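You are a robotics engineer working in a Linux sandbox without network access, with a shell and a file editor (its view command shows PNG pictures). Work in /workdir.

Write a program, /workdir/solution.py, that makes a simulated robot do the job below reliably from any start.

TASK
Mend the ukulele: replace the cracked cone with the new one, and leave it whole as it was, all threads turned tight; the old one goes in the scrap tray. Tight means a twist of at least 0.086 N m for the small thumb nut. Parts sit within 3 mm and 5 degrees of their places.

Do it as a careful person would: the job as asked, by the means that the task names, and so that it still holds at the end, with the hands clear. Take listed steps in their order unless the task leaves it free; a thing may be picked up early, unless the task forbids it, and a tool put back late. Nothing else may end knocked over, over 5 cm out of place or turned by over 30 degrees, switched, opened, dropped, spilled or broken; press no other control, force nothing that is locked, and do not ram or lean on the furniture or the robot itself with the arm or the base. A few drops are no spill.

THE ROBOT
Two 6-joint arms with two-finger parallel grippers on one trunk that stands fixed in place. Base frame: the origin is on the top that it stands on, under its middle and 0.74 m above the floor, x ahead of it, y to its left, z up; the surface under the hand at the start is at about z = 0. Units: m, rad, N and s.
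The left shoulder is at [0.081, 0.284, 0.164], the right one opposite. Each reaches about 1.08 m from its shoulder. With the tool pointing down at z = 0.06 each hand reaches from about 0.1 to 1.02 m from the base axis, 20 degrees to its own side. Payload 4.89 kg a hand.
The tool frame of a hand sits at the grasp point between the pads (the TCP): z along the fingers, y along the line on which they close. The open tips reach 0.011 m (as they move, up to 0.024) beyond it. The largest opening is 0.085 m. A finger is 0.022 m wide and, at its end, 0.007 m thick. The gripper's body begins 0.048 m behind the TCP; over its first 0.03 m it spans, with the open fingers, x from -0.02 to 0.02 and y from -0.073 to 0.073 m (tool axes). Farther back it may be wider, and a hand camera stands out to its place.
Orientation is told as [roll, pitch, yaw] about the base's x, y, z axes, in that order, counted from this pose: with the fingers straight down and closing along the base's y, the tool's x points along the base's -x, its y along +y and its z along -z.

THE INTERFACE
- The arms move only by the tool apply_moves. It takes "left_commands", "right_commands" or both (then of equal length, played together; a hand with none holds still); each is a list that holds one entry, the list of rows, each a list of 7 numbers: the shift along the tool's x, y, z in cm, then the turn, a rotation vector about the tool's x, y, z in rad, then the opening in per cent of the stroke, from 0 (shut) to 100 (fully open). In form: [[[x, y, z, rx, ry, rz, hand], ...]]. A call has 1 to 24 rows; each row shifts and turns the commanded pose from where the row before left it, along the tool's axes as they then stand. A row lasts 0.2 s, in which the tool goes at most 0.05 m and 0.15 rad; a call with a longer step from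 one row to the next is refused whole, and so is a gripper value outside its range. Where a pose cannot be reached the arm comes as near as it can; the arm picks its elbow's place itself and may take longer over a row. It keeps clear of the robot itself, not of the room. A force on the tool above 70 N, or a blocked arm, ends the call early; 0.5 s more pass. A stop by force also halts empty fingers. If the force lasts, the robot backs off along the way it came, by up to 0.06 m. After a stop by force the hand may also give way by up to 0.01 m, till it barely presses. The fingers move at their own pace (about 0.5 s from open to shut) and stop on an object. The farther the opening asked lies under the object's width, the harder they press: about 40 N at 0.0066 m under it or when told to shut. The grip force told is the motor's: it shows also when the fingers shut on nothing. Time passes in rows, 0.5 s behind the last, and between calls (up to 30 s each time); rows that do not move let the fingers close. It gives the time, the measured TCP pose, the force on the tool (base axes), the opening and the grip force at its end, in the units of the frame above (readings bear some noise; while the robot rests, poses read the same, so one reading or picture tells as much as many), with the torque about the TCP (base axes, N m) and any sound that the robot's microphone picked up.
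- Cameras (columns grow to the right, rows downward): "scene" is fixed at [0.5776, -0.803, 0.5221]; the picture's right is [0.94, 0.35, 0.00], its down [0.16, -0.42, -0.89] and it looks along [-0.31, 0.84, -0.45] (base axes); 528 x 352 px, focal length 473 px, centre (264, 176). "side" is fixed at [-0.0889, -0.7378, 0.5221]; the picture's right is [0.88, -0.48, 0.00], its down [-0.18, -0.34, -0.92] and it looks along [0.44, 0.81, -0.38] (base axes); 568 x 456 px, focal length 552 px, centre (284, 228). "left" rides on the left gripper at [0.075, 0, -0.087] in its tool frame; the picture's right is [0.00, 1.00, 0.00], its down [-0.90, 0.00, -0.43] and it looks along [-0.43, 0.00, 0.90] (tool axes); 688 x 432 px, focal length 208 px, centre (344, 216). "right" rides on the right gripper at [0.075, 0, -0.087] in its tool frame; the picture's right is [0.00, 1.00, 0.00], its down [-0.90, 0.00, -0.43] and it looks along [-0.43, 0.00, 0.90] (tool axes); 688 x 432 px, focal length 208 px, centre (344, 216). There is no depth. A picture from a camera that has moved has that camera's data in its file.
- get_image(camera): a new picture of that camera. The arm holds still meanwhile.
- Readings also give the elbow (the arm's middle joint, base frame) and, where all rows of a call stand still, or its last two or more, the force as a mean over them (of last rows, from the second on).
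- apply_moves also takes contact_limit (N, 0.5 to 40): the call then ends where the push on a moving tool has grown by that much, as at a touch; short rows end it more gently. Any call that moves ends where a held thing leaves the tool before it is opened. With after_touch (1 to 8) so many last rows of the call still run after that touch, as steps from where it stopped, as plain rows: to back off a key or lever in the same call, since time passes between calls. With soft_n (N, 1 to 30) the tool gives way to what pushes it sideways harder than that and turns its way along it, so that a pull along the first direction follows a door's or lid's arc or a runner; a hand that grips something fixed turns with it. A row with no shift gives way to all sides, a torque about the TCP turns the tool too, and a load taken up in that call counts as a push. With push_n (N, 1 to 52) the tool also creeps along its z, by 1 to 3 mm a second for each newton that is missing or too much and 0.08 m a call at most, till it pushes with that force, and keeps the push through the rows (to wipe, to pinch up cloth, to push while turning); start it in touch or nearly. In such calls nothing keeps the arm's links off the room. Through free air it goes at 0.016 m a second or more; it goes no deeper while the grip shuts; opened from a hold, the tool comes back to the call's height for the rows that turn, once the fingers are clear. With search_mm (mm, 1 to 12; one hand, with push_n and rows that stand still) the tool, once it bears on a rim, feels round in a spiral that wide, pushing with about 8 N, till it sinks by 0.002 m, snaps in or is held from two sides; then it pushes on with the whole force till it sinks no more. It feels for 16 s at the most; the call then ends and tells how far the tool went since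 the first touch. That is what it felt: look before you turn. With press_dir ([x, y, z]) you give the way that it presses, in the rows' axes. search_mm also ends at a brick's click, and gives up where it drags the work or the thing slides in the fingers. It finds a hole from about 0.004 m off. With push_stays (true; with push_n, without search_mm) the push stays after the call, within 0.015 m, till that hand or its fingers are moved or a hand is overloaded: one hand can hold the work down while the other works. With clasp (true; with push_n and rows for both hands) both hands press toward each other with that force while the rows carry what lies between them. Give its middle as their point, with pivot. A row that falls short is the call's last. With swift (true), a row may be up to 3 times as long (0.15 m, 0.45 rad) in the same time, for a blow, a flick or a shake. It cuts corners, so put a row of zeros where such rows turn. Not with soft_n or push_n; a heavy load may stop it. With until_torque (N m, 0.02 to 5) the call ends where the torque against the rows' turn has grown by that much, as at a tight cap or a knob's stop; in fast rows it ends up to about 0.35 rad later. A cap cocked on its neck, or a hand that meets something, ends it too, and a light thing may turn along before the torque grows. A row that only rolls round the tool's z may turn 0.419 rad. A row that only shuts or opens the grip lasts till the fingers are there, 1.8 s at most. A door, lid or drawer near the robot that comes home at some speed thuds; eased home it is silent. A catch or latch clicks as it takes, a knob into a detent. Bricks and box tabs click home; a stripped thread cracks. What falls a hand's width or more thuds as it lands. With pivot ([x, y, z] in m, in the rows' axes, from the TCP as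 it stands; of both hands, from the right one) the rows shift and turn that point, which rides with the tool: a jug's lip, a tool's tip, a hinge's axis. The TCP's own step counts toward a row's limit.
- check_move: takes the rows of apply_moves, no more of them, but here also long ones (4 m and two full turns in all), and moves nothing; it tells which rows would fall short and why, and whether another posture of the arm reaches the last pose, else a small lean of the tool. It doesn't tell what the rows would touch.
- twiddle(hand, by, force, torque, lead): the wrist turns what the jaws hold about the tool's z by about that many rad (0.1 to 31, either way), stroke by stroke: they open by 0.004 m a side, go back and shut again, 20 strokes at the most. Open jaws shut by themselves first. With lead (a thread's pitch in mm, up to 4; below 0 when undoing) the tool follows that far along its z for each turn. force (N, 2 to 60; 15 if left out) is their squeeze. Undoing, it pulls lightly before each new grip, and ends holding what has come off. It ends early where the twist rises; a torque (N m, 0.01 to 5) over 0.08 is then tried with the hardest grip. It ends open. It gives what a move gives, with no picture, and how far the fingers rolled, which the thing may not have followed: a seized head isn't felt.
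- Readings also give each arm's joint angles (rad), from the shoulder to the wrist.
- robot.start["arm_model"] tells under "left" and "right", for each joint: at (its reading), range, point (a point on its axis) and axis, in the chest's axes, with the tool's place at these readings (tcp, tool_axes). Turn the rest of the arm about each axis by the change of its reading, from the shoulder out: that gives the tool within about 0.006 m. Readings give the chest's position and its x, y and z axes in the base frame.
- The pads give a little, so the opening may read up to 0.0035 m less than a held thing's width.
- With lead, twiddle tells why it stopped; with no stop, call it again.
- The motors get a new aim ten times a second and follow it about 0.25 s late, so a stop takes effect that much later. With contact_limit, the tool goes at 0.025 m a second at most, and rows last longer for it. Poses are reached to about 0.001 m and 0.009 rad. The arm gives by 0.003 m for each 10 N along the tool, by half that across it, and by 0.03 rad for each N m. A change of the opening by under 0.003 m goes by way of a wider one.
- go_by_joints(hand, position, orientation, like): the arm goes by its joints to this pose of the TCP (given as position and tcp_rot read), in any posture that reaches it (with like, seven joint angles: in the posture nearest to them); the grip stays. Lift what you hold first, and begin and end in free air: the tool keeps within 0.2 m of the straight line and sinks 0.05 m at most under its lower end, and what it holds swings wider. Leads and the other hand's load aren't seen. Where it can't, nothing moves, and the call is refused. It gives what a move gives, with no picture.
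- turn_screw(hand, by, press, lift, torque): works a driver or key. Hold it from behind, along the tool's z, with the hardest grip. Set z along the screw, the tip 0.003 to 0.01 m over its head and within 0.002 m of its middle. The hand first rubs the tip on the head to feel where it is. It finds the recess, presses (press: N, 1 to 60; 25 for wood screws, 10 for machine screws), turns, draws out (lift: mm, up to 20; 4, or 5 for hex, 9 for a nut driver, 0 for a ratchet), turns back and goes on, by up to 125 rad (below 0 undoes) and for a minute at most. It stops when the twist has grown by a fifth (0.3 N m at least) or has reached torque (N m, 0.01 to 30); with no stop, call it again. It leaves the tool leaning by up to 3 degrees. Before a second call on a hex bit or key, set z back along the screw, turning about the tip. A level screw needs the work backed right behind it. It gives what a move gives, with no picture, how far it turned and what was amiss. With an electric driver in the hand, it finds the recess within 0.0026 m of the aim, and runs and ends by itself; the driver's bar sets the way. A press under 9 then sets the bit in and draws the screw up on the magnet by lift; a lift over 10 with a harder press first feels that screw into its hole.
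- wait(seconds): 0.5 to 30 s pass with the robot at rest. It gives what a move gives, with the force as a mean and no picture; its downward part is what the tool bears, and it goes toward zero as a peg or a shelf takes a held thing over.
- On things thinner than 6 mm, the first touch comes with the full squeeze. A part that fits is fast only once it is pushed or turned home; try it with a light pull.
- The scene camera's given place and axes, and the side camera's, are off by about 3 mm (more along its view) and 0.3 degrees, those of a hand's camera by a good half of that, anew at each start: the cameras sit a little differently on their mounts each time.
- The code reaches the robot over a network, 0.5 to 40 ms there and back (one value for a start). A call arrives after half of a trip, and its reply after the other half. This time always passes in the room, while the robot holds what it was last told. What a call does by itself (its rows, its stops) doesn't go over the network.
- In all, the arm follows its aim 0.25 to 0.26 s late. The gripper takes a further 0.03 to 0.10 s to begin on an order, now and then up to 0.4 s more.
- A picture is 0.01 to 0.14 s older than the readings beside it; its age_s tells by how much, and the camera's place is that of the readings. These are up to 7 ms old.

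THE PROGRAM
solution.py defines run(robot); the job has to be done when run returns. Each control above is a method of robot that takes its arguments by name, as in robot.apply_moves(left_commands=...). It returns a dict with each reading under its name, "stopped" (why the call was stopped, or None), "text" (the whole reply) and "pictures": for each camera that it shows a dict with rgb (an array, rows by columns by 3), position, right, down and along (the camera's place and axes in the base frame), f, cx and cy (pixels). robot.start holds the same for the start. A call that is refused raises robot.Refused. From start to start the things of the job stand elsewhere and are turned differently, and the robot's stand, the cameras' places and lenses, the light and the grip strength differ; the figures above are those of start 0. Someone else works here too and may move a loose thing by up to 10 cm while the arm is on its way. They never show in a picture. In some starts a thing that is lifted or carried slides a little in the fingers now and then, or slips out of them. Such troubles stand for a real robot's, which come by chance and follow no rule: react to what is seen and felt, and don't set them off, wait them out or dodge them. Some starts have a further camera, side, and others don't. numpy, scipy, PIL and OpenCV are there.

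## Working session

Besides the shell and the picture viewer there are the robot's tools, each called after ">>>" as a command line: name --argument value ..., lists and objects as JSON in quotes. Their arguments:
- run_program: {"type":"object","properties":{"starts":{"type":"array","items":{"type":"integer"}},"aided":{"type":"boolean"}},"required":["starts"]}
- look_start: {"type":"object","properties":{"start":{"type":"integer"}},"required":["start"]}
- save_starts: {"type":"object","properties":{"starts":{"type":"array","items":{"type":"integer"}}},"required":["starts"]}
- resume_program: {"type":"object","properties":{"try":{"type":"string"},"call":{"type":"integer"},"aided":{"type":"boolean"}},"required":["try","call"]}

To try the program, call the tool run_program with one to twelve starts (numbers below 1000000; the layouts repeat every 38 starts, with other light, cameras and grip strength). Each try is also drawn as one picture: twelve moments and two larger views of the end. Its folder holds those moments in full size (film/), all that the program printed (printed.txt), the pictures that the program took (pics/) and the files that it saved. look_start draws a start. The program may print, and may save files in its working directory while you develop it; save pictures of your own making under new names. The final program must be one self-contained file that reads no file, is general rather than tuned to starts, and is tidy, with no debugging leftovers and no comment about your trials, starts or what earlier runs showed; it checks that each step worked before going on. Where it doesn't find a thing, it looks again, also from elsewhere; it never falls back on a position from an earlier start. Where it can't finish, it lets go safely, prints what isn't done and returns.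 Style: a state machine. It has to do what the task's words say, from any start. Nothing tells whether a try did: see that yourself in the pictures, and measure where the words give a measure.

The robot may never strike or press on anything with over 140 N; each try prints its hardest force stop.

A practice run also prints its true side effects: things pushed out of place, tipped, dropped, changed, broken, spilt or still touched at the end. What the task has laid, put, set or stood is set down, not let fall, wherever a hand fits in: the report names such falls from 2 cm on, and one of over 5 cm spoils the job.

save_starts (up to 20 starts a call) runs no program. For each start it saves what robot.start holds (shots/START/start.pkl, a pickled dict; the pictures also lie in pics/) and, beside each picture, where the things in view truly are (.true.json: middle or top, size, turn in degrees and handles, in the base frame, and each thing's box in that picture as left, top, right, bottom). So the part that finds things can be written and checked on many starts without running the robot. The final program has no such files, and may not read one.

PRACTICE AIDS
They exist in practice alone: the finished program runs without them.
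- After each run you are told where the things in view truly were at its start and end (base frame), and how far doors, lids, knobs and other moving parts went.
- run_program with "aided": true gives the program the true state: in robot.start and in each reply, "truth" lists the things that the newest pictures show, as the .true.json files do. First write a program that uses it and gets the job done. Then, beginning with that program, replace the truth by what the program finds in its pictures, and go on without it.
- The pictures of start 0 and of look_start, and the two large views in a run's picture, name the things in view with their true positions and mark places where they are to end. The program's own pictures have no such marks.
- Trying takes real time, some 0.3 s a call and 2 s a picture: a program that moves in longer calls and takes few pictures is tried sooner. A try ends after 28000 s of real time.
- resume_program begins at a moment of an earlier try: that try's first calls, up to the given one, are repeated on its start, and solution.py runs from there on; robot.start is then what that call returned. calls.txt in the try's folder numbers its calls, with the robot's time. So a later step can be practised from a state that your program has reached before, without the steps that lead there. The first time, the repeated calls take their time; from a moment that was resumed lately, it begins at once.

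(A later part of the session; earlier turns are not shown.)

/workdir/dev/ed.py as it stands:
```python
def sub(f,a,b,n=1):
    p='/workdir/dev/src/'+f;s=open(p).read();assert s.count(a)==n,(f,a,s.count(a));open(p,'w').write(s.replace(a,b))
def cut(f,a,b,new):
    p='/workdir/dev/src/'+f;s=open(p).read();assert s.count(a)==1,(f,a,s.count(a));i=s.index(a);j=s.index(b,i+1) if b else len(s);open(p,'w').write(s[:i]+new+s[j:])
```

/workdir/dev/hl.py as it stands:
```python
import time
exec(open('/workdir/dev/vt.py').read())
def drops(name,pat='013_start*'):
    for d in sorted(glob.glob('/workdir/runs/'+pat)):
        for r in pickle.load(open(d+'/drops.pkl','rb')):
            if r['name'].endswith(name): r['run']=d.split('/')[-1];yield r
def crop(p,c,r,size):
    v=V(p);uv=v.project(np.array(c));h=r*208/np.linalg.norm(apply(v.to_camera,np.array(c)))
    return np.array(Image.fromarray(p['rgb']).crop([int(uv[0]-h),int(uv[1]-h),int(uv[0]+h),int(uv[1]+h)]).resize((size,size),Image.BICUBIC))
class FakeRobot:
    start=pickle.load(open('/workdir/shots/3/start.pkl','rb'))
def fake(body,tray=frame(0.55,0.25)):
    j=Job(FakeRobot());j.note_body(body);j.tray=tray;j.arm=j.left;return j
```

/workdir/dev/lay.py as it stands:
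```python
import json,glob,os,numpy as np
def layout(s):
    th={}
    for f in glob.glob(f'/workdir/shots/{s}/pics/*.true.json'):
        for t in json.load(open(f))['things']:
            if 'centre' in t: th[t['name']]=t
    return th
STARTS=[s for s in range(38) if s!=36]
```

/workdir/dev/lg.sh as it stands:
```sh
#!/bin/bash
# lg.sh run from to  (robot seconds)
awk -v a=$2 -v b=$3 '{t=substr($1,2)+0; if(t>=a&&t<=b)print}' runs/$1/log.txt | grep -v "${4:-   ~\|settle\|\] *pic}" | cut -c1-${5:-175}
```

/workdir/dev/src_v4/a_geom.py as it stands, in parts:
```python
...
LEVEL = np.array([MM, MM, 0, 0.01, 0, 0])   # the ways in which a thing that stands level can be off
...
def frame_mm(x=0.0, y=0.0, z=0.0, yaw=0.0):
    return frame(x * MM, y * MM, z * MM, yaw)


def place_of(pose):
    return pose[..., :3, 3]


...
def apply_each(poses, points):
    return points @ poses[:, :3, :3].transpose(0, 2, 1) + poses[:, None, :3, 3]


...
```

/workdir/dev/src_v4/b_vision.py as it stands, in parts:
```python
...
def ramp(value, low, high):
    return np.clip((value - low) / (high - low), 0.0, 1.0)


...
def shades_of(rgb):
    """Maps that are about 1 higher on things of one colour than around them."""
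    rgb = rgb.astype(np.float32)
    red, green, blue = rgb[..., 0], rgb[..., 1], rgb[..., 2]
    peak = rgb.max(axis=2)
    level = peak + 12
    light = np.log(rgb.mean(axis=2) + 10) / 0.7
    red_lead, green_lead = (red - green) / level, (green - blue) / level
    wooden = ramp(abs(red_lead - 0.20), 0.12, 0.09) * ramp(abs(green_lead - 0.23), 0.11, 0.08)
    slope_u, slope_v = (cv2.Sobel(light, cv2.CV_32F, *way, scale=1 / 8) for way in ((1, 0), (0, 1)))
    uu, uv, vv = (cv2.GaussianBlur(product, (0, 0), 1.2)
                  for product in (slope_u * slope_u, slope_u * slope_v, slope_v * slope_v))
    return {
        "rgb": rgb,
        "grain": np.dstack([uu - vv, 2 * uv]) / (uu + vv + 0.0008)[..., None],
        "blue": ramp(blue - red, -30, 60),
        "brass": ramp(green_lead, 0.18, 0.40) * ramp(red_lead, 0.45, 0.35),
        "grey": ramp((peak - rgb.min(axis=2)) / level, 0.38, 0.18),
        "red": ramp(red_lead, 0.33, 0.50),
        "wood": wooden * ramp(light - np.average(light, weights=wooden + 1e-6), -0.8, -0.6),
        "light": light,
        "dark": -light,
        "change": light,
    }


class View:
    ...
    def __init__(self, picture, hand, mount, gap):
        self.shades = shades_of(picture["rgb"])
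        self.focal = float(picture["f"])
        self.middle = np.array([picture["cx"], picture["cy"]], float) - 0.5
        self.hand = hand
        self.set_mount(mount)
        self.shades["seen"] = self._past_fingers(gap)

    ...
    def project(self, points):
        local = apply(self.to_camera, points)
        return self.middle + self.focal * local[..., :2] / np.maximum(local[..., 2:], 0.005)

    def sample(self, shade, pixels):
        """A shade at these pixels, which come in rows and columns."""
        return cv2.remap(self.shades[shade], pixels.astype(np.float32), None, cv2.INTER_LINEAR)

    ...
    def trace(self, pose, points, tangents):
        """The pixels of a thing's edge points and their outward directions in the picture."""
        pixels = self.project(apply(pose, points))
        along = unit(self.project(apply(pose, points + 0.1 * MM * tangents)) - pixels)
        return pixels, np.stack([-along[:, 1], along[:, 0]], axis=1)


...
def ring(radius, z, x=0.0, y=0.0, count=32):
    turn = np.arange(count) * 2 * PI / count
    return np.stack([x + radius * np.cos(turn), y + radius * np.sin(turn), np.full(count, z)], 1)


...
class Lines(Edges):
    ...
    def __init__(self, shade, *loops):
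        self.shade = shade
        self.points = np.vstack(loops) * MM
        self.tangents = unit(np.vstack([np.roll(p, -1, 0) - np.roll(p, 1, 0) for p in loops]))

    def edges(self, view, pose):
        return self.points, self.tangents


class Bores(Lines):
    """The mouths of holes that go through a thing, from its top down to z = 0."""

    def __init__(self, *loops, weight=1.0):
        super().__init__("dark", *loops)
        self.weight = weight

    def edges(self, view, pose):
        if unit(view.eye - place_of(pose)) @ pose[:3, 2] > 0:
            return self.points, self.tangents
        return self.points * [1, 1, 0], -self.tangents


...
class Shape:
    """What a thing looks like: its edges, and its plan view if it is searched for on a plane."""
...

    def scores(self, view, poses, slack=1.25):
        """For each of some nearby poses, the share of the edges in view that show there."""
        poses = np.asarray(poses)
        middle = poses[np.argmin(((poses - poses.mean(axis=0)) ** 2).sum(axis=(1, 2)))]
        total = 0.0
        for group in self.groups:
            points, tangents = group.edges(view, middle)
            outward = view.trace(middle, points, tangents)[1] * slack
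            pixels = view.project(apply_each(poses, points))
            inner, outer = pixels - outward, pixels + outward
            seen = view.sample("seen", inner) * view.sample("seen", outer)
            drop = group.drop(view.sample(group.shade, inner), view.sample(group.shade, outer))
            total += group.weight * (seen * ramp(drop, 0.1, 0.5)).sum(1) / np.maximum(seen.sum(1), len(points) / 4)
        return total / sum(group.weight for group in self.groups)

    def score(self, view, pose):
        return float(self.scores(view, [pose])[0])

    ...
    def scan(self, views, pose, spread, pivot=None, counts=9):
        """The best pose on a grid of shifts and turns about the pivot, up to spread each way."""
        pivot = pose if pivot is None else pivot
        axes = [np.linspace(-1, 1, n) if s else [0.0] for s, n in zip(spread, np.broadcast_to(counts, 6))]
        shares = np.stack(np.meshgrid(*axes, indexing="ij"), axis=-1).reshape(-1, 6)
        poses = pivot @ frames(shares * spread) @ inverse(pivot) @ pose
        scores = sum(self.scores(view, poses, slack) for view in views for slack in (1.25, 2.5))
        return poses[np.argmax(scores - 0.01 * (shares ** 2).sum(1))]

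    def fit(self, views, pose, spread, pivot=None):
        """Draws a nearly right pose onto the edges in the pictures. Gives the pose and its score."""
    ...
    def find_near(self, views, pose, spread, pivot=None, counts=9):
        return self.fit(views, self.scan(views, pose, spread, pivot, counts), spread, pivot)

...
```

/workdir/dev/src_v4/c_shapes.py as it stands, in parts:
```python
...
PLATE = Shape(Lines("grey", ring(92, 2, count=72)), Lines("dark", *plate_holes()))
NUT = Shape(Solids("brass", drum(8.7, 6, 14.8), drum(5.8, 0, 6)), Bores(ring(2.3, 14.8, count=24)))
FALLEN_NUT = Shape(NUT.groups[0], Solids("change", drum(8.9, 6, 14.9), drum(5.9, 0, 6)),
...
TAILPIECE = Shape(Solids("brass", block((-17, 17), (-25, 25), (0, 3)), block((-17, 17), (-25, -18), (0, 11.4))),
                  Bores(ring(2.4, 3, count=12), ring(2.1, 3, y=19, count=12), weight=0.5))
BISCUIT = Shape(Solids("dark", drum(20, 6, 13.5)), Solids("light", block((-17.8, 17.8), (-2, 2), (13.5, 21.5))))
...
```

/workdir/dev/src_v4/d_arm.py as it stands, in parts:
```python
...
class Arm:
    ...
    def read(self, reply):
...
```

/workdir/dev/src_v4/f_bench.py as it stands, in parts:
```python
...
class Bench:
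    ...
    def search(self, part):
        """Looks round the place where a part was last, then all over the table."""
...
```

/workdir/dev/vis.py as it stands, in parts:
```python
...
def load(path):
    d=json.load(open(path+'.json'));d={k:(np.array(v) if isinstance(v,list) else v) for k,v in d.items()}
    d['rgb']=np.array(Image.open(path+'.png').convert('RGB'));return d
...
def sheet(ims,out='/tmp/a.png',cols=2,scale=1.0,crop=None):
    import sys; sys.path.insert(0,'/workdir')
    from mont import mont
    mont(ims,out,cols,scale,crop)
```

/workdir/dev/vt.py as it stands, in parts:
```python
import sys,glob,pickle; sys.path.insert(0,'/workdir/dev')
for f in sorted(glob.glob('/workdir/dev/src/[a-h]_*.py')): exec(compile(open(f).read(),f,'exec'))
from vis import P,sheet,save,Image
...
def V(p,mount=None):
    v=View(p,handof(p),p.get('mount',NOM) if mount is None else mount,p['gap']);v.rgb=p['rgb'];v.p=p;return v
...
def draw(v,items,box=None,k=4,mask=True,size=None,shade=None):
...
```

```bash
cd /workdir; python dev/nuts.py 017; grep -n "TROUBLE\|STOP" runs/017_start*/log.txt | grep -v "rose to\|come off\|push on\|contact" | cut -c1-200; python - <<'E'
import pickle,glob,numpy as np
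for s in (3,34):
    last=None
    for f in sorted(glob.glob(f'/workdir/runs/017_start{s}/p*.pkl')):
        p=pickle.load(open(f,'rb'))
        if p['body'] is None: continue
        b=np.array([p['body'][0,3]*1000,p['body'][1,3]*1000,np.degrees(np.arctan2(p['body'][1,0],p['body'][0,0]))])
        if last is None or abs(b-last).max()>.5: print(s,f[-8:],b.round(1));last=b
E
```

```text
start0 Ff-1.7 105 105 104 104 103 103 R0.5 [-43] R0.0 | [-47] Ff-0.5 115 114 115 114 113 112 R0.5 [-45] R0.0 [-48] | Ff-2.1 105 105 104 105 102 102 R0.6 [-34] R0.3 | [-35]
start12 Ff0.1 105 104 103 103 103 103 R0.7 [-37] R0.4 | [-45] Fw0.7 115 114 114 113 113 112 R0.5 [-23] R0.0 [-25] | Ff-1.9 105 105 104 103 102 102 R1.0 [-47] R0.0 | [-49]
start15 Ff0.7 105 104 104 104 103 102 R0.2 [-43] R0.0 | [-50] Ff-2.2 115 115 115 114 113 113 R0.5 [-33] R0.4 [-38] | Ff-0.4 105 104 104 103 102 102 R0.6 [-65] R0.4 | [-68]
start19 Ff0.0 104 104 104 103 102 102 R0.7 [-41] R0.0 | [-47] Ff-3.0 115 114 114 114 113 113 R1.5 [-100] R1.0 [-104] | Ff0.0 104 103 103 103 103 102 R0.6 [-38] R3.7 | [-46]
start25 Ff-2.3 105 104 104 104 104 102 R0.6 [-30] R0.0 | [-27] Ff-1.1 115 115 115 113 113 113 R0.4 [-37] R0.0 [-51] | Ff-0.5 106 105 105 104 103 104 R0.7 [-30] R0.3 | [-37]
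start26 Ff0.0 104 104 105 103 103 102 R0.7 [-42] R0.0 | [-47] Ff-3.3 114 114 114 114 114 112 R1.5 [-105] R0.0 [-107] | Ff-2.8 106 104 104 104 104 103 R0.6 [-36] R0.4 | [-39]
start27 Ff-1.2 106 104 105 104 104 103 R0.6 [-36] R3.6 | [-48] Ff-2.6 116 114 114 114 113 113 R0.6 [-31] R0.3 [-35] | Ff-2.3 106 104 103 103 103 102 R0.2 [-41] R0.0 | [-48]
start28 Ff0.7 104 104 104 103 103 103 R0.6 [-32] R0.0 | [-31] Ff-2.4 114 114 113 113 113 113 R0.7 [-76] R0.0 [-80] | Ff-1.4 105 105 105 103 103 102 R0.6 [-34] R0.2 | [-29]
start3 Ff-5.7 105 105 104 104 103 103 R0.7 [-49] R0.0 | [-52] Ff1.2 115 114 114 114 114 112 R0.8 [-38] R1.1 [-49] | Ff0.2 105 104 104 103 103 103 R0.6 [-49] R0.0 | [-52]
start33 Ff-2.3 105 105 104 103 103 103 R0.7 [-37] R0.0 | [-48] Ff0.1 115 115 115 114 114 112 R0.8 [-37] R0.0 [-46] | Ff-3.9 105 105 104 103 103 103 R0.6 [-35] R0.4 | [-38]
start34 Ff0.7 106 104 104 103 103 103 R0.8 [-39] R0.0 | [-42] Ff-0.6 116 115 114 114 114 113 R0.7 [-41] R3.2 [-48] | Ff-3.3 105 105 103 103 102 103 R0.6 [-35] R0.4 | [-38]
start7 Ff0.4 106 104 105 103 103 103 R0.8 [-46] R0.0 | [-49] Ff-2.1 115 115 115 114 114 111 R0.8 [-36] R0.4 [-41] | Ff0.4 105 104 103 103 102 102 R0.6 [-29] R0.0 | [-31]
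runs/017_start0/log.txt:563:[1190 c498]   STOP stopped in row 2 (left hand): it sank and bears again, or is held from two sides; the commanded pose is now the measured one
runs/017_start12/log.txt:362:[948 c356]   STOP stopped in row 15 (left hand): the held thing left the tool; the commanded pose is now the measured one
runs/017_start12/log.txt:364:[948 c356]   !! TROUBLE carry the part left the fingers
runs/017_start12/log.txt:574:[1229 c545]   STOP stopped in row 2 (left hand): it sank and bears again, or is held from two sides; the commanded pose is now the measured one
runs/017_start12/log.txt:717:[1522 c660]   STOP stopped in row 2 (left hand): it sank and bears again, or is held from two sides; the commanded pose is now the measured one
runs/017_start27/log.txt:160:[732 c171]  !! TROUBLE pick the tailpiece is not where it was seen
runs/017_start27/log.txt:182:[789 c206]  !! TROUBLE pick the tailpiece is not where it was seen
runs/017_start27/log.txt:587:[1293 c558]   STOP stopped in row 2 (left hand): it sank and bears again, or is held from two sides; the commanded pose is now the measured one
runs/017_start33/log.txt:378:[949 c350]    STOP stopped in row 1 (right hand): the held thing left the tool; the commanded pose is now the measured one
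runs/017_start33/log.txt:380:[949 c350]    !! TROUBLE settle the part left the fingers
runs/017_start33/log.txt:508:[1130 c469]   STOP stopped in row 2 (left hand): it sank and bears again, or is held from two sides; the commanded pose is now the measured one
runs/017_start7/log.txt:326:[883 c296]  !! TROUBLE pick the new cone is not where it was seen
3 p008.pkl [307. -20.   0.]
3 p016.pkl [ 3.06e+02 -1.93e+01 -1.00e-01]
3 p018.pkl [ 3.051e+02 -1.900e+01  1.000e-01]
3 p020.pkl [304.1 -18.5   0.6]
3 p057.pkl [304.  -18.    0.6]
3 p062.pkl [303.9 -18.6   0.7]
3 p067.pkl [304.5 -18.5   0.6]
3 p068.pkl [304.  -18.2   0.7]
3 p072.pkl [303.  -18.2   1.1]
3 p073.pkl [303.3 -17.6   1.1]
34 p008.pkl [357.1 -20.   -0. ]
34 p020.pkl [ 3.564e+02 -1.930e+01  1.000e-01]
34 p022.pkl [354.8 -18.5   0.6]
34 p075.pkl [353.5 -17.7   1.3]
34 p076.pkl [353.5 -17.1   1.2]
34 p079.pkl [353.6 -17.6   1.3]
34 p086.pkl [352.5 -17.8   1.5]
```

```bash
cd /workdir; dev/lg.sh 017_start27 690 900 "   ~\|settle" 150; echo; dev/lg.sh 017_start34 60 420 "   ~\|settle" 150 | head -70
```

```text
[692 c151]   pic 23 <252.2 66.1 203.3|-7 0.1 0.0>
[696 c154]   pic 24 <252.5 65.5 202.6|83 0.1 0.2>
[707 c158]   pic 25 <253.7 66.9 145.1|173 -0.2 0.0>
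[711 c161]   pic 26 <254.1 67.0 145.6|-96 -0.2 0.1>
[715 c164]   pic 27 <254.1 66.7 146.5|-7 0.2 0.2>
[719 c167]   pic 28 <254.3 66.7 145.9|83 0.1 -0.1>
[719 c167]   resolve tailpiece (. . . .) [254.0, 67.0, 80.0] -> (<253.1 65.7 75.0|1 0.0 0.0> 0.5135) TRUE(253 66 f75 y1 t0)
[719 c167] find tailpiece -> None <253.1 65.7 75.0|1 0.0 0.0>TRUE(253 66 f75 y1 t0)
[719 c167] > pick tailpiece
[719 c167]  choose_grip tailpiece -> (<253.4 50.7 98.3|-89 0.0 0.0> 0.0340 False) 
[732 c171]  pic 29 <253.8 49.9 113.6|-89 0.1 -0.1>
[732 c171]    see TAILPIECE <253.2 65.6 75.0|1 0.0 0.0> s0.37 TRUE(253 66 f75 y1 t0)
[732 c171]  !! TROUBLE pick the tailpiece is not where it was seen
[732 c171] > recover
[735 c173] ===== strip 3
[735 c173] > find tailpiece
[737 c176]  pic 30 <253.1 50.9 132.8|-89 -0.2 0.2>
[737 c176]    see BODY <254.4 -18.2 73.0|1 0.0 0.0> s0.86 
[737 c176]    see TAILPIECE <253.1 65.8 75.0|1 0.0 0.0> s0.40 TRUE(253 66 f75 y1 t0)
[737 c176]  > search tailpiece
[742 c180]   pic 31 <252.7 65.7 202.9|174 0.0 -0.3>
[746 c183]   pic 32 <252.1 66.5 202.4|-97 0.0 -0.1>
[750 c186]   pic 33 <252.8 65.6 203.1|-6 0.0 -0.1>
[754 c189]   pic 34 <253.5 65.1 202.9|83 0.0 0.0>
[764 c193]   pic 35 <254.8 67.3 147.2|173 0.1 0.0>
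[768 c196]   pic 36 <254.7 67.1 148.1|-97 0.0 0.3>
[772 c199]   pic 37 <255.8 67.5 147.8|-7 0.2 0.0>
[776 c202]   pic 38 <254.9 67.5 147.9|83 0.0 -0.2>
[776 c202]   resolve tailpiece (. . . .) [255.0, 67.0, 82.0] -> (<253.1 65.8 75.0|1 0.0 0.0> 0.4940) TRUE(253 66 f75 y1 t0)
[776 c202] find tailpiece -> None <253.1 65.8 75.0|1 0.0 0.0>TRUE(253 66 f75 y1 t0)
[776 c202] > pick tailpiece
[776 c202]  choose_grip tailpiece -> (<253.4 50.8 98.3|-89 0.0 0.0> 0.0340 False) 
[789 c206]  pic 39 <254.0 51.5 113.4|-89 0.2 -0.1>
[789 c206]    see TAILPIECE <253.1 65.9 75.0|1 0.0 0.0> s0.42 TRUE(253 66 f75 y1 t0)
[789 c206]  !! TROUBLE pick the tailpiece is not where it was seen
[789 c206] > recover
[791 c208] ===== strip 4
[791 c208] > find tailpiece
[794 c211]  pic 40 <253.8 52.1 132.4|-89 0.2 -0.1>
[794 c211]    see BODY <254.4 -18.1 73.0|1 0.0 0.0> s0.86 
[794 c211]    see TAILPIECE <253.3 66.0 75.0|1 0.0 0.0> s0.45 TRUE(253 66 f75 y1 t0)
[794 c211]  > search tailpiece
[799 c215]   pic 41 <252.6 66.2 202.0|174 -0.2 0.3>
[802 c218]   pic 42 <253.1 66.5 203.2|-97 0.2 0.1>
[806 c221]   pic 43 <252.8 66.2 202.8|-7 0.2 -0.2>
[810 c224]   pic 44 <253.9 65.0 203.6|83 -0.3 0.0>
[821 c228]   pic 45 <255.4 66.2 143.9|173 0.4 -0.2>
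[825 c231]   pic 46 <254.6 66.4 144.5|-97 0.0 -0.4>
[829 c234]   pic 47 <254.5 66.5 143.1|-7 0.1 0.1>
[833 c237]   pic 48 <254.9 67.1 143.3|83 0.1 0.0>
[833 c237]   resolve tailpiece (. . . .) [255.0, 67.0, 78.0] -> (<253.2 65.7 75.0|1 0.0 0.0> 0.4723) TRUE(253 66 f75 y1 t0)
[833 c237] find tailpiece -> None <253.2 65.7 75.0|1 0.0 0.0>TRUE(253 66 f75 y1 t0)
[833 c237] > pick tailpiece
[833 c237]  choose_grip tailpiece -> (<253.4 50.7 98.3|-89 0.0 0.0> 0.0340 False) 
[846 c241]  pic 49 <254.6 51.2 113.9|-89 0.1 0.0>
[846 c241]    see TAILPIECE <253.4 66.1 75.0|1 0.0 0.0> s0.50 TRUE(253 66 f75 y1 t0)
[849 c243]  feel_to <253.7 51.1 98.3|-89 0.0 0.0> 4.0000 0.0020 -> False <253.9 50.3 97.6|-89 -0.4 0.0> F[0.5, -0.3, 0.2] gap46.3
[852 c246]  shut -> None <253.8 51.3 98.3|-89 0.0 -0.1> F[-0.4, -0.5, 2.1] gap34.0
[852 c247]  pic 50 <253.8 51.3 98.3|-89 0.0 -0.1>
[852 c247]    see TAILPIECE <253.2 65.8 75.0|0 0.0 0.0> s0.67 TRUE(254 66 f75 y1 t0)
[852 c247]  take tailpiece <-14.6 -0.2 -23.3|89 -0.1 0.0> 0.0340 -> None <-14.6 -0.2 -23.3|89 -0.1 0.0>
[852 c247] > set_down <315.0 -166.4 73.0|1 0.0 0.0>
[852 c247]  > carry <315.8 -181.0 104.3|-88 0.0 -0.1>
[852 c247]   way (-1 69 22) (-44 7 35) (-30 -41 35) (6 -75 23) (48 -115 15) (61 -163 8)
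[868 c252]   feel_to <315.8 -181.0 104.3|-88 0.0 -0.1> 3.0000 0.0030 -> False <315.7 -180.8 104.6|-88 -0.1 -0.1> F[0.3, -1.0, -0.9] gap34.0
[870 c253]   feel_to <315.8 -181.0 88.3|-88 0.0 -0.1> -> True <316.1 -181.1 96.3|-88 -0.1 -0.1> F[-0.7, 0.6, 0.2] gap34.0
[870 c253]  lower <315.8 -181.0 96.3|-88 0.0 -0.1> 0.0080 -> -0.0000 <-14.6 -0.2 -23.3|89 -0.1 0.0>
[870 c253]  > let_go <315.0 -166.4 73.0|1 0.0 0.0>
[872 c255] ===== strip 5
[872 c255] > find tailpiece
[874 c258]  pic 51 <315.8 -181.9 131.0|-89 -0.1 -0.0>
[874 c258]    see BODY <254.4 -17.8 73.0|1 0.0 0.0> s0.80 
[874 c258]    see TAILPIECE <315.4 -166.6 73.0|2 0.0 0.0> s0.67 TRUE(315 -167 f73 y2 t0)
[874 c258] find tailpiece -> None <315.4 -166.6 73.0|2 0.0 0.0>TRUE(315 -167 f73 y2 t0)
[874 c258] > finish tailpiece
[874 c258] ===== strip 1
[882 c264]  pic 52 <382.5 20.6 351.6|-0 25.1 0.0>
[885 c267]  pic 53 <357.9 302.8 348.5|0 25.1 0.0>
[887 c270]  pic 54 <523.4 294.4 351.4|0 25.3 0.0>
[893 c273]  pic 55 <338.4 -159.1 349.9|-0 25.3 0.1>
[893 c273] map_table -> None 0.5600
[893 c273] free_place cover plate -> <580.0 290.0 0.0|1 0.0 0.0> 
[893 c273] > find cover plate
[897 c277]  pic 56 <254.0 -17.3 151.5|1 -0.3 -0.2>
[897 c277]    see BODY <254.2 -18.0 73.0|1 0.0 0.0> s0.89 
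[897 c277]    see PLATE <254.0 -17.6 73.0|1 0.0 0.0> s0.87 TRUE(254 -18 f73 y1 t0)
[897 c277] find cover plate -> None <254.0 -17.6 73.0|1 0.0 0.0>TRUE(254 -18 f73 y1 t0)
[897 c277] > pick cover plate <580.0 290.0 0.0|1 0.0 0.0>
[897 c277]  choose_grip cover plate -> (<254.0 -17.6 115.3|1 0.0 0.0> 0.0160 False) 
[900 c280]  pic 57 <254.9 -17.6 131.7|1 -0.2 -0.1>
[900 c280]    see PLATE <254.3 -17.7 73.0|1 0.0 0.0> s0.82 TRUE(254 -18 f73 y1 t0)

[65 c56]   pic 16 <290.9 -71.8 121.0|-0 -0.2 -0.1>
[65 c56]     see BODY <356.9 -20.0 73.0|-0 0.0 0.0> s0.84 
[67 c57]   feel_to <290.9 -72.0 102.3|0 0.0 0.0> 5.0000 0.0030 -> False <290.8 -71.6 102.2|0 -0.1 -0.1> F[-0.5, -0.4, 0.0] gap29.6
[140 c60]  twiddle -25 30 0.6000 -> ( 17.4530) <290.6 -71.4 101.8|100 0.1 -0.5> F[-0.1, -0.1, 0.7] gap27.7
[210 c61]  twiddle -25 30 0.6000 -> ( 15.7080) <290.9 -71.5 103.7|100 -0.3 0.0> F[-0.4, 0.6, 0.3] gap27.7
[239 c62]   STOP it has come off its thread and is still held
[239 c62]  twiddle -25 30 0.6000 -> (it has come off its thread and is still held 6.2830) <291.3 -71.5 108.6|101 -0.6 0.4> F[-0.1, -0.1, -0.2] gap18.0
[239 c62]  take near nut <0.0 0.0 -27.3|0 0.0 0.0> 0.0180 -> None <0.0 0.0 -27.3|0 0.0 0.0>
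[239 c62] > set_down <296.8 -128.0 73.0|-0 0.0 0.0>
[239 c62]  > carry <296.8 -128.0 108.3|0 0.0 0.0>
[239 c62]   way (-66 -51 19) (-55 -62 19) (-50 -73 16) (-49 -83 10) (-52 -95 8) (-60 -108 8)
[245 c65]   feel_to <296.8 -128.0 108.3|0 0.0 0.0> 3.0000 0.0030 -> False <297.2 -127.9 108.4|-0 0.3 -0.1> F[-0.2, 0.4, -0.2] gap18.0
[249 c67]   feel_to <296.8 -128.0 92.3|0 0.0 0.0> -> True <295.8 -128.6 98.0|-0 -0.2 0.0> F[-0.1, 0.5, 0.4] gap18.0
[249 c67]  lower <296.8 -128.0 100.3|0 0.0 0.0> 0.0080 -> -0.0023 <0.0 0.0 -27.3|0 0.0 0.0>
[249 c67]  > let_go <296.8 -128.0 73.0|-0 0.0 0.0>
[251 c69] ===== unscrew 3
[251 c69] > find near nut
[253 c72]  pic 17 <296.2 -128.2 131.8|-0 -0.2 0.0>
[253 c72]    see BODY <357.2 -19.7 73.0|-0 0.0 0.0> s0.92 
[253 c72]    see NUT <295.9 -128.5 73.0|-0 0.0 0.0> s0.83 TRUE(296 -129 f73 y-2 t0)
[253 c72] find near nut -> None <295.9 -128.5 73.0|-0 0.0 0.0>TRUE(296 -129 f73 y-2 t0)
[253 c72] > finish near nut
[253 c72] ===== unscrew 1
[253 c72] > undo tail nut
[253 c72]  > straddle tail nut
[257 c76]   pic 18 <357.4 63.5 133.5|0 0.0 0.2>
[257 c76]     see BODY <357.0 -19.7 73.0|-0 0.0 0.0> s0.88 
[260 c78]   feel_to <357.1 64.3 112.2|0 0.0 0.0> 5.0000 0.0030 -> False <355.6 65.0 111.8|-0 -0.0 -0.3> F[-1.0, -0.6, 0.6] gap29.5
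[340 c88]  twiddle -25 30 0.6000 -> ( 17.8020) <356.4 64.8 114.1|120 0.3 -0.5> F[-0.8, 0.4, -0.8] gap27.8
[409 c89]  twiddle -25 30 0.6000 -> ( 15.7080) <356.6 64.2 115.3|120 -0.3 -0.3> F[1.3, 1.0, -1.1] gap27.8
```

```bash
cd /workdir; cat > /tmp/v1.py <<'E'
exec(open('/workdir/dev/hl.py').read())
ims=[]
for run,n in (('017_start27',29),('017_start27',30),('017_start27',51),('017_start3',23)):
    p=pickle.load(open(f'/workdir/runs/{run}/p{n:03d}.pkl','rb'));v=V(p)
    T,s=TAILPIECE.find_near([v],p['poses']['tailpiece'],LEVEL*4)
    print(run,n,s,[Shape(g).score(v,T) for g in TAILPIECE.groups])
    ims+=[draw(v,[],box=(lambda c:[int(c[0]-80),int(c[1]-70),int(c[0]+80),int(c[1]+50)])(v.project(place_of(T))),size=330,mask=False),draw(v,[(TAILPIECE,T)],size=330),draw(v,[(TAILPIECE,T)],size=330,shade='brass')]
sheet(ims,cols=3)
E
python /tmp/v1.py; for n in NUT TAILPIECE BISCUIT PLATE "CONE" BODY TRAY; do echo -n "$n: "; for d in runs/017_start* runs/015_start*; do grep "see $n " $d/log.txt | sed 's/.* s\([0-9.]*\).*/\1/' | sort -n | head -1 | tr '\n' ' '; done; echo; done
```

```text
017_start27 29 0.36650052666664124 [0.3975924849510193, 0.3043166399002075]
017_start27 30 0.39933812618255615 [0.4686248302459717, 0.2607647180557251]
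017_start27 51 0.6658573150634766 [0.8793680667877197, 0.23883581161499023]
017_start3 23 0.7409436106681824 [0.9564064741134644, 0.31001779437065125]
NUT: 0.65 0.67 0.64 0.68 0.67 0.72 0.51 0.62 0.72 0.63 0.64 0.65 0.50 0.86 0.50 0.50 0.85 0.87 0.62 0.86 0.33 0.50 0.50 0.50 
TAILPIECE: 0.46 0.59 0.56 0.61 0.56 0.51 0.37 0.48 0.59 0.54 0.54 0.65 0.55 0.63 0.42 0.63 0.71 0.59 0.39 0.60 0.54 0.56 0.50 0.50 
BISCUIT: 0.77 0.82 0.69 0.80 0.70 0.73 0.74 0.79 0.71 0.77 0.74 0.70 0.67 0.55 0.70 0.82 0.83 0.70 0.67 0.81 0.84 
PLATE: 0.81 0.79 0.77 0.75 0.83 0.77 0.71 0.63 0.77 0.75 0.84 0.85 0.76 0.87 0.71 0.04 0.92 0.88 0.79 0.86 0.73 0.79 0.77 0.79 
CONE: 0.74 0.74 0.10 0.81 0.07 0.71 0.76 0.73 0.74 0.82 0.63 0.09 0.79 0.66 0.73 0.75 0.72 0.72 0.68 0.76 0.74 
BODY: 0.74 0.66 0.64 0.65 0.63 0.65 0.75 0.43 0.75 0.72 0.54 0.76 0.61 0.75 0.73 0.50 0.62 0.73 0.73 0.76 0.73 0.53 0.60 0.72 
TRAY: 0.64 0.70 0.67 0.86 0.11 0.60 0.55 0.19 0.70 0.76 0.03 0.05 0.88 0.94 0.84 0.66 0.09 0.93 0.80 0.58 0.66 0.02 0.11 0.54 
```

View /tmp/a.png

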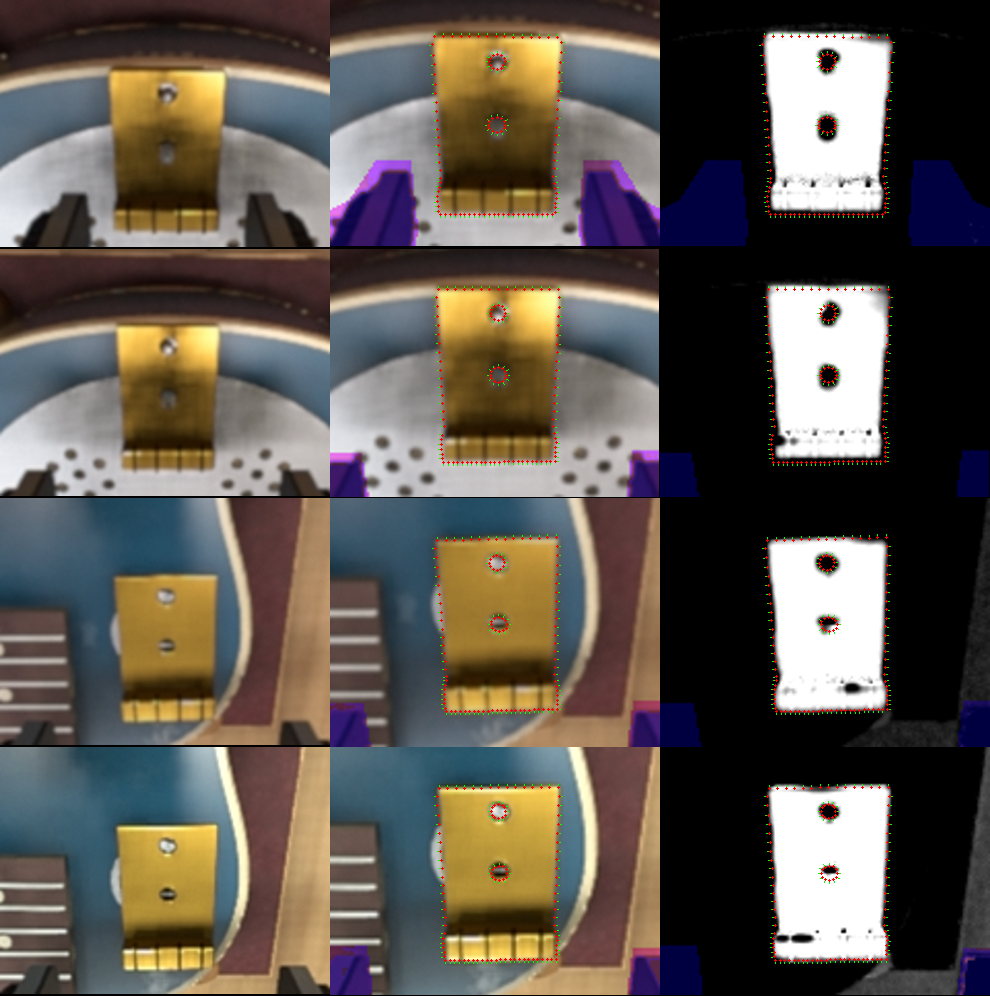

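```bash
cd /workdir; cat /tmp/r1.py | head -40; python - <<'E'
exec(open('dev/ed.py').read())
sub('b_vision.py','''    def __init__(self, *loops, weight=1.0):
        super().__init__("dark", *loops)''','''    def __init__(self, shade, *loops, weight=1.0):
        super().__init__(shade, *loops)''')
sub('b_vision.py','''        "brass": ramp(green_lead, 0.18, 0.40) * ramp(red_lead, 0.45, 0.35),
''','''        "brass": brass,
        "not brass": 1 - brass,
''')
sub('b_vision.py','''    wooden = ''','''    brass = ramp(green_lead, 0.18, 0.40) * ramp(red_lead, 0.45, 0.35)
    wooden = ''')
sub('c_shapes.py','Bores(ring(2.3','Bores("dark", ring(2.3',2)
sub('c_shapes.py','Bores(ring(2.4','Bores("not brass", ring(2.4')
E
cat > /tmp/s1.py <<'E'
exec(open('/workdir/dev/hl.py').read())
import re,collections
R=collections.defaultdict(list)
for d in sorted(glob.glob('/workdir/runs/01[57]_start*')):
    n=None;v=None
    for l in open(d+'/log.txt'):
        m=re.search(r'pic (\d+)',l)
        if m: n=int(m.group(1));v=None
        m=re.search(r'see (NUT|TAILPIECE|BISCUIT) <(\S+) (\S+) (\S+)\|(\S+) .*s(\S+) TRUE\((\S+) (\S+) f(\S+) y\S+ t(\d+)',l)
        if not m: continue
        x,y,z,yaw,s,tx,ty,tz,tt=map(float,m.groups()[1:]);sh=globals()[m.group(1)]
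        v=v or V(pickle.load(open(d+'/p%03d.pkl'%n,'rb')))
        T,s1=sh.fit([v],frame_mm(x,y,z,np.radians(yaw)),LEVEL*2*[1,1,1,sh is not NUT,1,1]);s2=sh.scores(v,[T],2.5)[0]
        good=np.hypot(x-tx,y-ty)<2 and tt<3
        U,u1=sh.find_near([v],frame_mm(x-40*np.sign(x-v.p['body'][0,3]*1000+1),y+(45 if y<v.p['body'][1,3]*1000 else -45),z,np.radians(yaw)),LEVEL*9*[1,1,1,sh is not NUT,1,1]);u2=sh.scores(v,[U],2.5)[0]
        R[m.group(1),good].append((s,s1,s2,u1,u2,np.hypot(*(T[:2,3]*1000-[tx,ty])),d[-10:],n))
for k,r in R.items():
    a=np.array([x[:6] for x in r]);print(k,len(a));print(np.percentile(a,[0,5,50,95,100],axis=0).round(2));print([(x[6],x[7],round(x[1],2),round(float(x[2]),2)) for x in sorted(r,key=lambda x:x[1])[:8]])
E
python /tmp/s1.py
```

```text
exec(open('/workdir/dev/hl.py').read())
ims=[]
for nm in sys.argv[1:]:
  for i,r in enumerate(drops(nm)):
    t=r['truth'];c=np.array(t['centre']);rg=np.random.default_rng(i);j=fake(r['body'])
    part=next(p for p in j.parts if p.name==r['name'])
    for q in j.nuts+([] if nm=='nut' else [j.tailpiece])+([j.plate] if nm in('plate','bridge') else []):
        if q is not part: q.pose=None
    vs=[V(P(r['run'],n)) for n in range(r['first']+1,r['last']+1)];t0=time.time()
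    g=part.shape.unlike(j.likely_poses(part,vs,place_of(r['at'])+[.03,.03,0],0.16)[0],3,False);t1=time.time()
    far=[int(np.linalg.norm(place_of(x@part.shape.centre)-c)*1000) for x in g]
    T,s=j.resolve(part,vs,c+rg.uniform(-.004,.004,3));t2=time.time()
    oth=[np.array(x['centre']) for x in P(r['run'],r['first'])['truth'] if 'centre' in x and x['name'] in('small thumb nut','tailpiece')]
    fs=[round(j.resolve(part,vs,place_of(x@part.shape.centre))[1],2) for x,f in zip(g,far) if f>25 and (nm in('plate','bridge') or all(np.linalg.norm(place_of(x)-o)>.03 for o in oth))][:1]
    part.pose=T;tg=j.true_grips(part,T);pg=j.pinch_grips(part) if not tg else []
    x=''
    if pg:
        h,w=pg[0];pi_,re=part.righting(inverse(h)@T);x='pinch n%d w%d lean%.0f put%.0f left%.0f room%.1f'%(len(pg),w*1000,np.degrees(tilt_of(h)),np.degrees(pi_),np.degrees(re),j.room_for(j.relief(part),h[None],w)[0]*1000)
    print(nm,i,'t%d'%t['tilt'],'got t%.0f'%np.degrees(tilt_of(T)),'d%.0f'%(np.linalg.norm(place_of(T@part.shape.centre)-c)*1000),'s%.2f'%s,'false',fs,'true' if tg else x or 'NONE')
('NUT', True) 281
[[0.5  0.5  0.5  0.   0.   0.06]
 [0.63 0.62 0.73 0.   0.   0.17]
 [0.84 0.84 0.93 0.   0.   0.53]
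 [0.88 0.88 0.98 0.03 0.   0.98]
 [0.93 0.93 1.   0.5  0.5  1.17]]
[('015_start6', 92, 0.5, 0.5), ('15_start13', 92, 0.5, 0.5), ('015_start2', 96, 0.5, 0.5), ('015_start8', 99, 0.5, 0.5), ('015_start9', 99, 0.5, 0.5), ('15_start22', 89, 0.5, 0.51), ('17_start27', 117, 0.51, 0.9), ('015_start2', 92, 0.58, 0.86)]
('TAILPIECE', True) 220
[[0.37 0.41 0.74 0.   0.   0.02]
 [0.48 0.5  0.77 0.   0.   0.11]
 [0.67 0.75 0.93 0.   0.01 0.49]
 [0.8  0.9  0.99 0.04 0.05 0.96]
 [0.89 0.96 1.   0.36 0.48 1.41]]
[('015_start2', 89, 0.41, 0.77), ('015_start2', 98, 0.41, 0.74), ('17_start28', 92, 0.43, 0.8), ('17_start26', 91, 0.46, 0.8), ('017_start0', 95, 0.46, 0.81), ('015_start5', 25, 0.47, 0.92), ('17_start27', 29, 0.48, 0.93), ('17_start28', 86, 0.48, 0.8)]
('BISCUIT', True) 165
[[0.67 0.67 0.72 0.06 0.07 0.03]
 [0.72 0.72 0.76 0.09 0.15 0.17]
 [0.88 0.88 0.89 0.2  0.28 0.51]
 [0.95 0.95 0.97 0.28 0.37 1.03]
 [0.96 0.96 0.98 0.37 0.42 1.52]]
[('15_start13', 49, 0.67, 0.74), ('015_start6', 61, 0.67, 0.72), ('17_start15', 64, 0.69, 0.81), ('015_start5', 57, 0.69, 0.76), ('017_start7', 59, 0.7, 0.72), ('17_start25', 57, 0.7, 0.73), ('017_start3', 54, 0.71, 0.78), ('15_start22', 49, 0.71, 0.76)]
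('BISCUIT', np.False_) 2
[[0.55 0.56 0.66 0.16 0.23 4.09]
 [0.56 0.57 0.67 0.17 0.24 4.11]
 [0.68 0.66 0.76 0.2  0.27 4.29]
 [0.79 0.76 0.86 0.24 0.31 4.46]
 [0.8  0.77 0.87 0.24 0.31 4.48]]
[('015_start2', 37, 0.56, 0.66), ('015_start2', 36, 0.77, 0.87)]
('NUT', np.False_) 11
[[ 0.33  0.33  0.5   0.    0.    9.5 ]
 [ 0.34  0.35  0.53  0.    0.    9.61]
 [ 0.45  0.45  0.6   0.5   0.5  13.04]
 [ 0.53  0.53  0.66  0.5   0.5  13.63]
 [ 0.53  0.53  0.67  0.5   0.5  13.69]]
[('015_start5', 103, 0.33, 0.5), ('015_start5', 105, 0.36, 0.55), ('015_start5', 101, 0.36, 0.57), ('015_start5', 113, 0.39, 0.6), ('015_start5', 115, 0.42, 0.56), ('015_start5', 109, 0.45, 0.58), ('015_start5', 117, 0.48, 0.63), ('015_start5', 111, 0.5, 0.6)]
```

```bash
cd /workdir; export OMP_NUM_THREADS=1 OPENBLAS_NUM_THREADS=1; (python /tmp/r1.py nut > /tmp/r1_old_a.txt & python /tmp/r1.py tailpiece bridge plate > /tmp/r1_old_b.txt; wait); python - <<'E'
exec(open('dev/ed.py').read())
cut('b_vision.py','    def scores(self, view, poses, slack=1.25):','    def score(self','''    def scores(self, view, poses):
        """For each of some nearby poses, the share of the edges in view that show there, sharp or blurred."""
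        poses = np.asarray(poses)
        middle = poses[np.argmin(((poses - poses.mean(axis=0)) ** 2).sum(axis=(1, 2)))]
        total = 0.0
        for group in self.groups:
            points, tangents = group.edges(view, middle)
            outward = view.trace(middle, points, tangents)[1]
            pixels = view.project(apply_each(poses, points))
            for slack in (1.25, 2.5):
                inner, outer = pixels - slack * outward, pixels + slack * outward
                seen = view.sample("seen", inner) * view.sample("seen", outer)
                drop = group.drop(view.sample(group.shade, inner), view.sample(group.shade, outer))
                total += group.weight * (seen * ramp(drop, 0.1, 0.5)).sum(1) / np.maximum(seen.sum(1), len(points) / 4)
        return total / sum(2 * group.weight for group in self.groups)

''')
sub('b_vision.py','''        scores = sum(self.scores(view, poses, slack) for view in views for slack in (1.25, 2.5))
        return poses[np.argmax(scores - 0.01 * (shares ** 2).sum(1))]''','''        scores = sum(self.scores(view, poses) for view in views)
        return poses[np.argmax(scores - 0.005 * (shares ** 2).sum(1))]''')
sub('c_shapes.py','''    def scores(self, view, poses, slack=1.25):
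        return (super().scores(view, poses, slack) +''','''    def scores(self, view, poses):
        return (super().scores(view, poses) +''')
E
(python /tmp/r1.py nut > /tmp/r1_new_a.txt & python /tmp/r1.py tailpiece bridge plate > /tmp/r1_new_b.txt; wait); for k in a b; do paste <(cut -c1-48 /tmp/r1_old_$k.txt) <(cut -d' ' -f4- /tmp/r1_new_$k.txt | cut -c1-40); done
```

```text
tailpiece 0 t0 got t0 d0 s0.83 false [] true	got t0 d0 s0.91 false [] true
tailpiece 1 t61 got t62 d2 s0.62 false [] pinch 	got t62 d2 s0.66 false [] pinch n1447 w3
tailpiece 2 t0 got t0 d1 s0.77 false [] true	got t0 d1 s0.88 false [] true
tailpiece 3 t12 got t12 d0 s0.56 false [] true	got t12 d0 s0.60 false [] true
tailpiece 4 t0 got t0 d1 s0.89 false [] true	got t0 d1 s0.93 false [] true
tailpiece 5 t168 got t168 d0 s0.77 false [] pinc	got t168 d0 s0.81 false [] pinch n85 w34
bridge 0 t34 got t35 d3 s0.86 false [np.float64(	got t35 d3 s0.84 false [np.float64(0.38)
bridge 1 t18 got t19 d3 s0.89 false [np.float64(	got t19 d3 s0.88 false [np.float64(0.38)
bridge 2 t71 got t72 d3 s0.80 false [np.float64(	got t72 d3 s0.79 false [np.float64(0.47)
bridge 3 t60 got t60 d3 s0.78 false [np.float64(	got t60 d3 s0.79 false [np.float64(0.3)]
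bridge 4 t18 got t19 d3 s0.96 false [np.float64(	got t19 d3 s0.96 false [np.float64(0.31)
bridge 5 t72 got t73 d3 s0.71 false [np.float64(	got t73 d3 s0.71 false [np.float64(0.14)
plate 0 t25 got t25 d12 s0.64 false [] true	got t25 d12 s0.65 false [] true
plate 1 t13 got t13 d11 s0.83 false [] true	got t13 d11 s0.85 false [] true
plate 2 t21 got t21 d12 s0.73 false [np.float64(	got t21 d12 s0.75 false [np.float64(0.22
plate 3 t22 got t22 d11 s0.63 false [] true	got t22 d11 s0.65 false [] true
plate 4 t29 got t29 d11 s0.81 false [] true	got t29 d11 s0.82 false [] true
plate 5 t33 got t33 d11 s0.64 false [np.float64(	got t33 d11 s0.65 false [np.float64(0.17Traceback (most recent call last):
  File "/tmp/r1.py", line 10, in <module>
    g=part.shape.unlike(j.likely_poses(part,vs,place_of(r['at'])+[.03,.03,0],0.16)[0],3,False);t1=time.time()
                        ~~~~~~~~~~~~~~^^^^^^^^^^^^^^^^^^^^^^^^^^^^^^^^^^^^^^^^^^^^
  File "/workdir/dev/src/f_bench.py", line 274, in likely_poses
    twins = [place_of(other.pose @ other.shape.centre) for other in self.parts
                      ~~~~~~~~~~~^~~~~~~~~~~~~~~~~~~~
ValueError: matmul: Input operand 0 does not have enough dimensions (has 0, gufunc core with signature (n?,k),(k,m?)->(n?,m?) requires 1)
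Traceback (most recent call last):
  File "/tmp/r1.py", line 10, in <module>
    g=part.shape.unlike(j.likely_poses(part,vs,place_of(r['at'])+[.03,.03,0],0.16)[0],3,False);t1=time.time()
                        ~~~~~~~~~~~~~~^^^^^^^^^^^^^^^^^^^^^^^^^^^^^^^^^^^^^^^^^^^^
  File "/workdir/dev/src/f_bench.py", line 274, in likely_poses
    twins = [place_of(other.pose @ other.shape.centre) for other in self.parts
                      ~~~~~~~~~~~^~~~~~~~~~~~~~~~~~~~
ValueError: matmul: Input operand 0 does not have enough dimensions (has 0, gufunc core with signature (n?,k),(k,m?)->(n?,m?) requires 1)
```

```bash
cd /workdir; export OMP_NUM_THREADS=1 OPENBLAS_NUM_THREADS=1; sed -i 's/q.pose=None/q.pose=frame(.8,-.5)/' /tmp/r1.py; sed -i "s#glob.glob('/workdir/dev/src/\[a-h\]_\*.py')#glob.glob('/workdir/dev/'+__import__('os').environ.get('SRC','src')+'/[a-h]_*.py')#" dev/vt.py; (SRC=src_v4 python /tmp/r1.py nut > /tmp/r1_old_a.txt & python /tmp/r1.py nut > /tmp/r1_new_a.txt; wait);  paste <(cut -c1-48 /tmp/r1_old_a.txt) <(cut -d' ' -f4- /tmp/r1_new_a.txt | cut -c1-60); grep -h "small thumb nut" /dev/null; python - <<'E'
import pickle,glob,numpy as np,re
for d in sorted(glob.glob('/workdir/runs/01[457]_start*')):
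    p=pickle.load(open(sorted(glob.glob(d+'/p*.pkl'))[-1],'rb'))
    print(d[-10:],[round(t['yaw']) for t in p['truth'] or [] if 'nut' in t['name']],end='; ')
E
```

```text
nut 0 t90 got t84 d1 s0.62 false [] pinch n1815 	got t84 d1 s0.69 false [] pinch n1815 w18 lean25 put52 left8
nut 1 t90 got t89 d1 s0.65 false [] pinch n1088 	got t89 d1 s0.73 false [] pinch n1088 w15 lean1 put0 left80 
nut 2 t41 got t41 d1 s0.71 false [] pinch n185 w	got t41 d1 s0.71 false [] pinch n185 w18 lean17 put52 left5 
nut 3 t0 got t0 d1 s0.86 false [] true	got t0 d1 s0.93 false [] true
nut 4 t90 got t90 d1 s0.69 false [] pinch n3095 	got t90 d1 s0.72 false [] pinch n3095 w18 lean43 put-39 left
nut 5 t90 got t89 d1 s0.78 false [np.float64(0.2	got t89 d1 s0.78 false [np.float64(0.24)] pinch n3017 w18 le
nut 6 t90 got t89 d1 s0.63 false [] pinch n1275 	got t89 d1 s0.71 false [] pinch n1275 w18 lean43 put-39 left
nut 7 t6 got t0 d1 s0.78 false [] true	got t0 d1 s0.87 false [] true
nut 8 t90 got t88 d1 s0.78 false [np.float64(0.2	got t88 d1 s0.80 false [np.float64(0.24)] pinch n1266 w18 le
nut 9 t0 got t0 d1 s0.82 false [] true	got t0 d1 s0.90 false [] true
nut 10 t90 got t90 d1 s0.79 false [] pinch n3554	got t90 d1 s0.79 false [] pinch n3554 w18 lean46 put-39 left
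nut 11 t90 got t77 d0 s0.60 false [] pinch n424 	got t77 d0 s0.68 false [] pinch n424 w18 lean50 put27 left0 
nut 12 t0 got t160 d2 s0.64 false [] pinch n282 	got t0 d3 s0.67 false [] true
nut 13 t0 got t0 d1 s0.85 false [] true	got t0 d1 s0.86 false [] true
nut 14 t0 got t0 d1 s0.86 false [] true	got t0 d1 s0.92 false [] true
nut 15 t0 got t0 d1 s0.73 false [] true	got t0 d1 s0.78 false [] true
nut 16 t52 got t54 d1 s0.86 false [] pinch n144 	got t54 d1 s0.85 false [] pinch n144 w18 lean9 put-39 left6 
nut 17 t0 got t0 d1 s0.81 false [] true	got t0 d1 s0.89 false [] true
nut 18 t0 got t0 d3 s0.60 false [] true	got t0 d3 s0.68 false [] true
nut 19 t0 got t0 d1 s0.83 false [] true	got t0 d1 s0.90 false [] true
nut 20 t90 got t88 d1 s0.76 false [] pinch n1745	got t88 d1 s0.82 false [] pinch n1745 w18 lean47 put-39 left
nut 21 t90 got t89 d1 s0.81 false [] pinch n1490	got t89 d1 s0.83 false [] pinch n1490 w18 lean17 put52 left2
014_start0 [39, -130, 25]; 014_start1 [-147, -121, -127]; 15_start13 [-141, -113, -118]; 15_start19 [-89, -91, -89]; 015_start2 [-135, -123, -131]; 15_start22 [15, 33, -127]; 15_start25 [-89, -87, -85]; 15_start26 [-94, -92, -91]; 15_start27 [26, -160, -63]; 015_start3 [-98, -89, -86]; 015_start5 [-131, -138, -161]; 015_start6 [-137, -130, -114]; 015_start8 [-143, -139, -120]; 015_start9 [-119, -129, -123]; 017_start0 [-138, -137, -125]; 17_start12 [-115, -135, -139]; 17_start15 [-128, -140, -158]; 17_start19 [166, -137, -136]; 17_start25 [-141, -117, -127]; 17_start26 [163, -137, -129]; 17_start27 [55, -137, -138]; 17_start28 [-170, -121, -119]; 017_start3 [-139, -142, -142]; 17_start33 [-136, -138, -128]; 17_start34 [-138, -131, -128]; 017_start7 [-131, -139, -121]; 
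```

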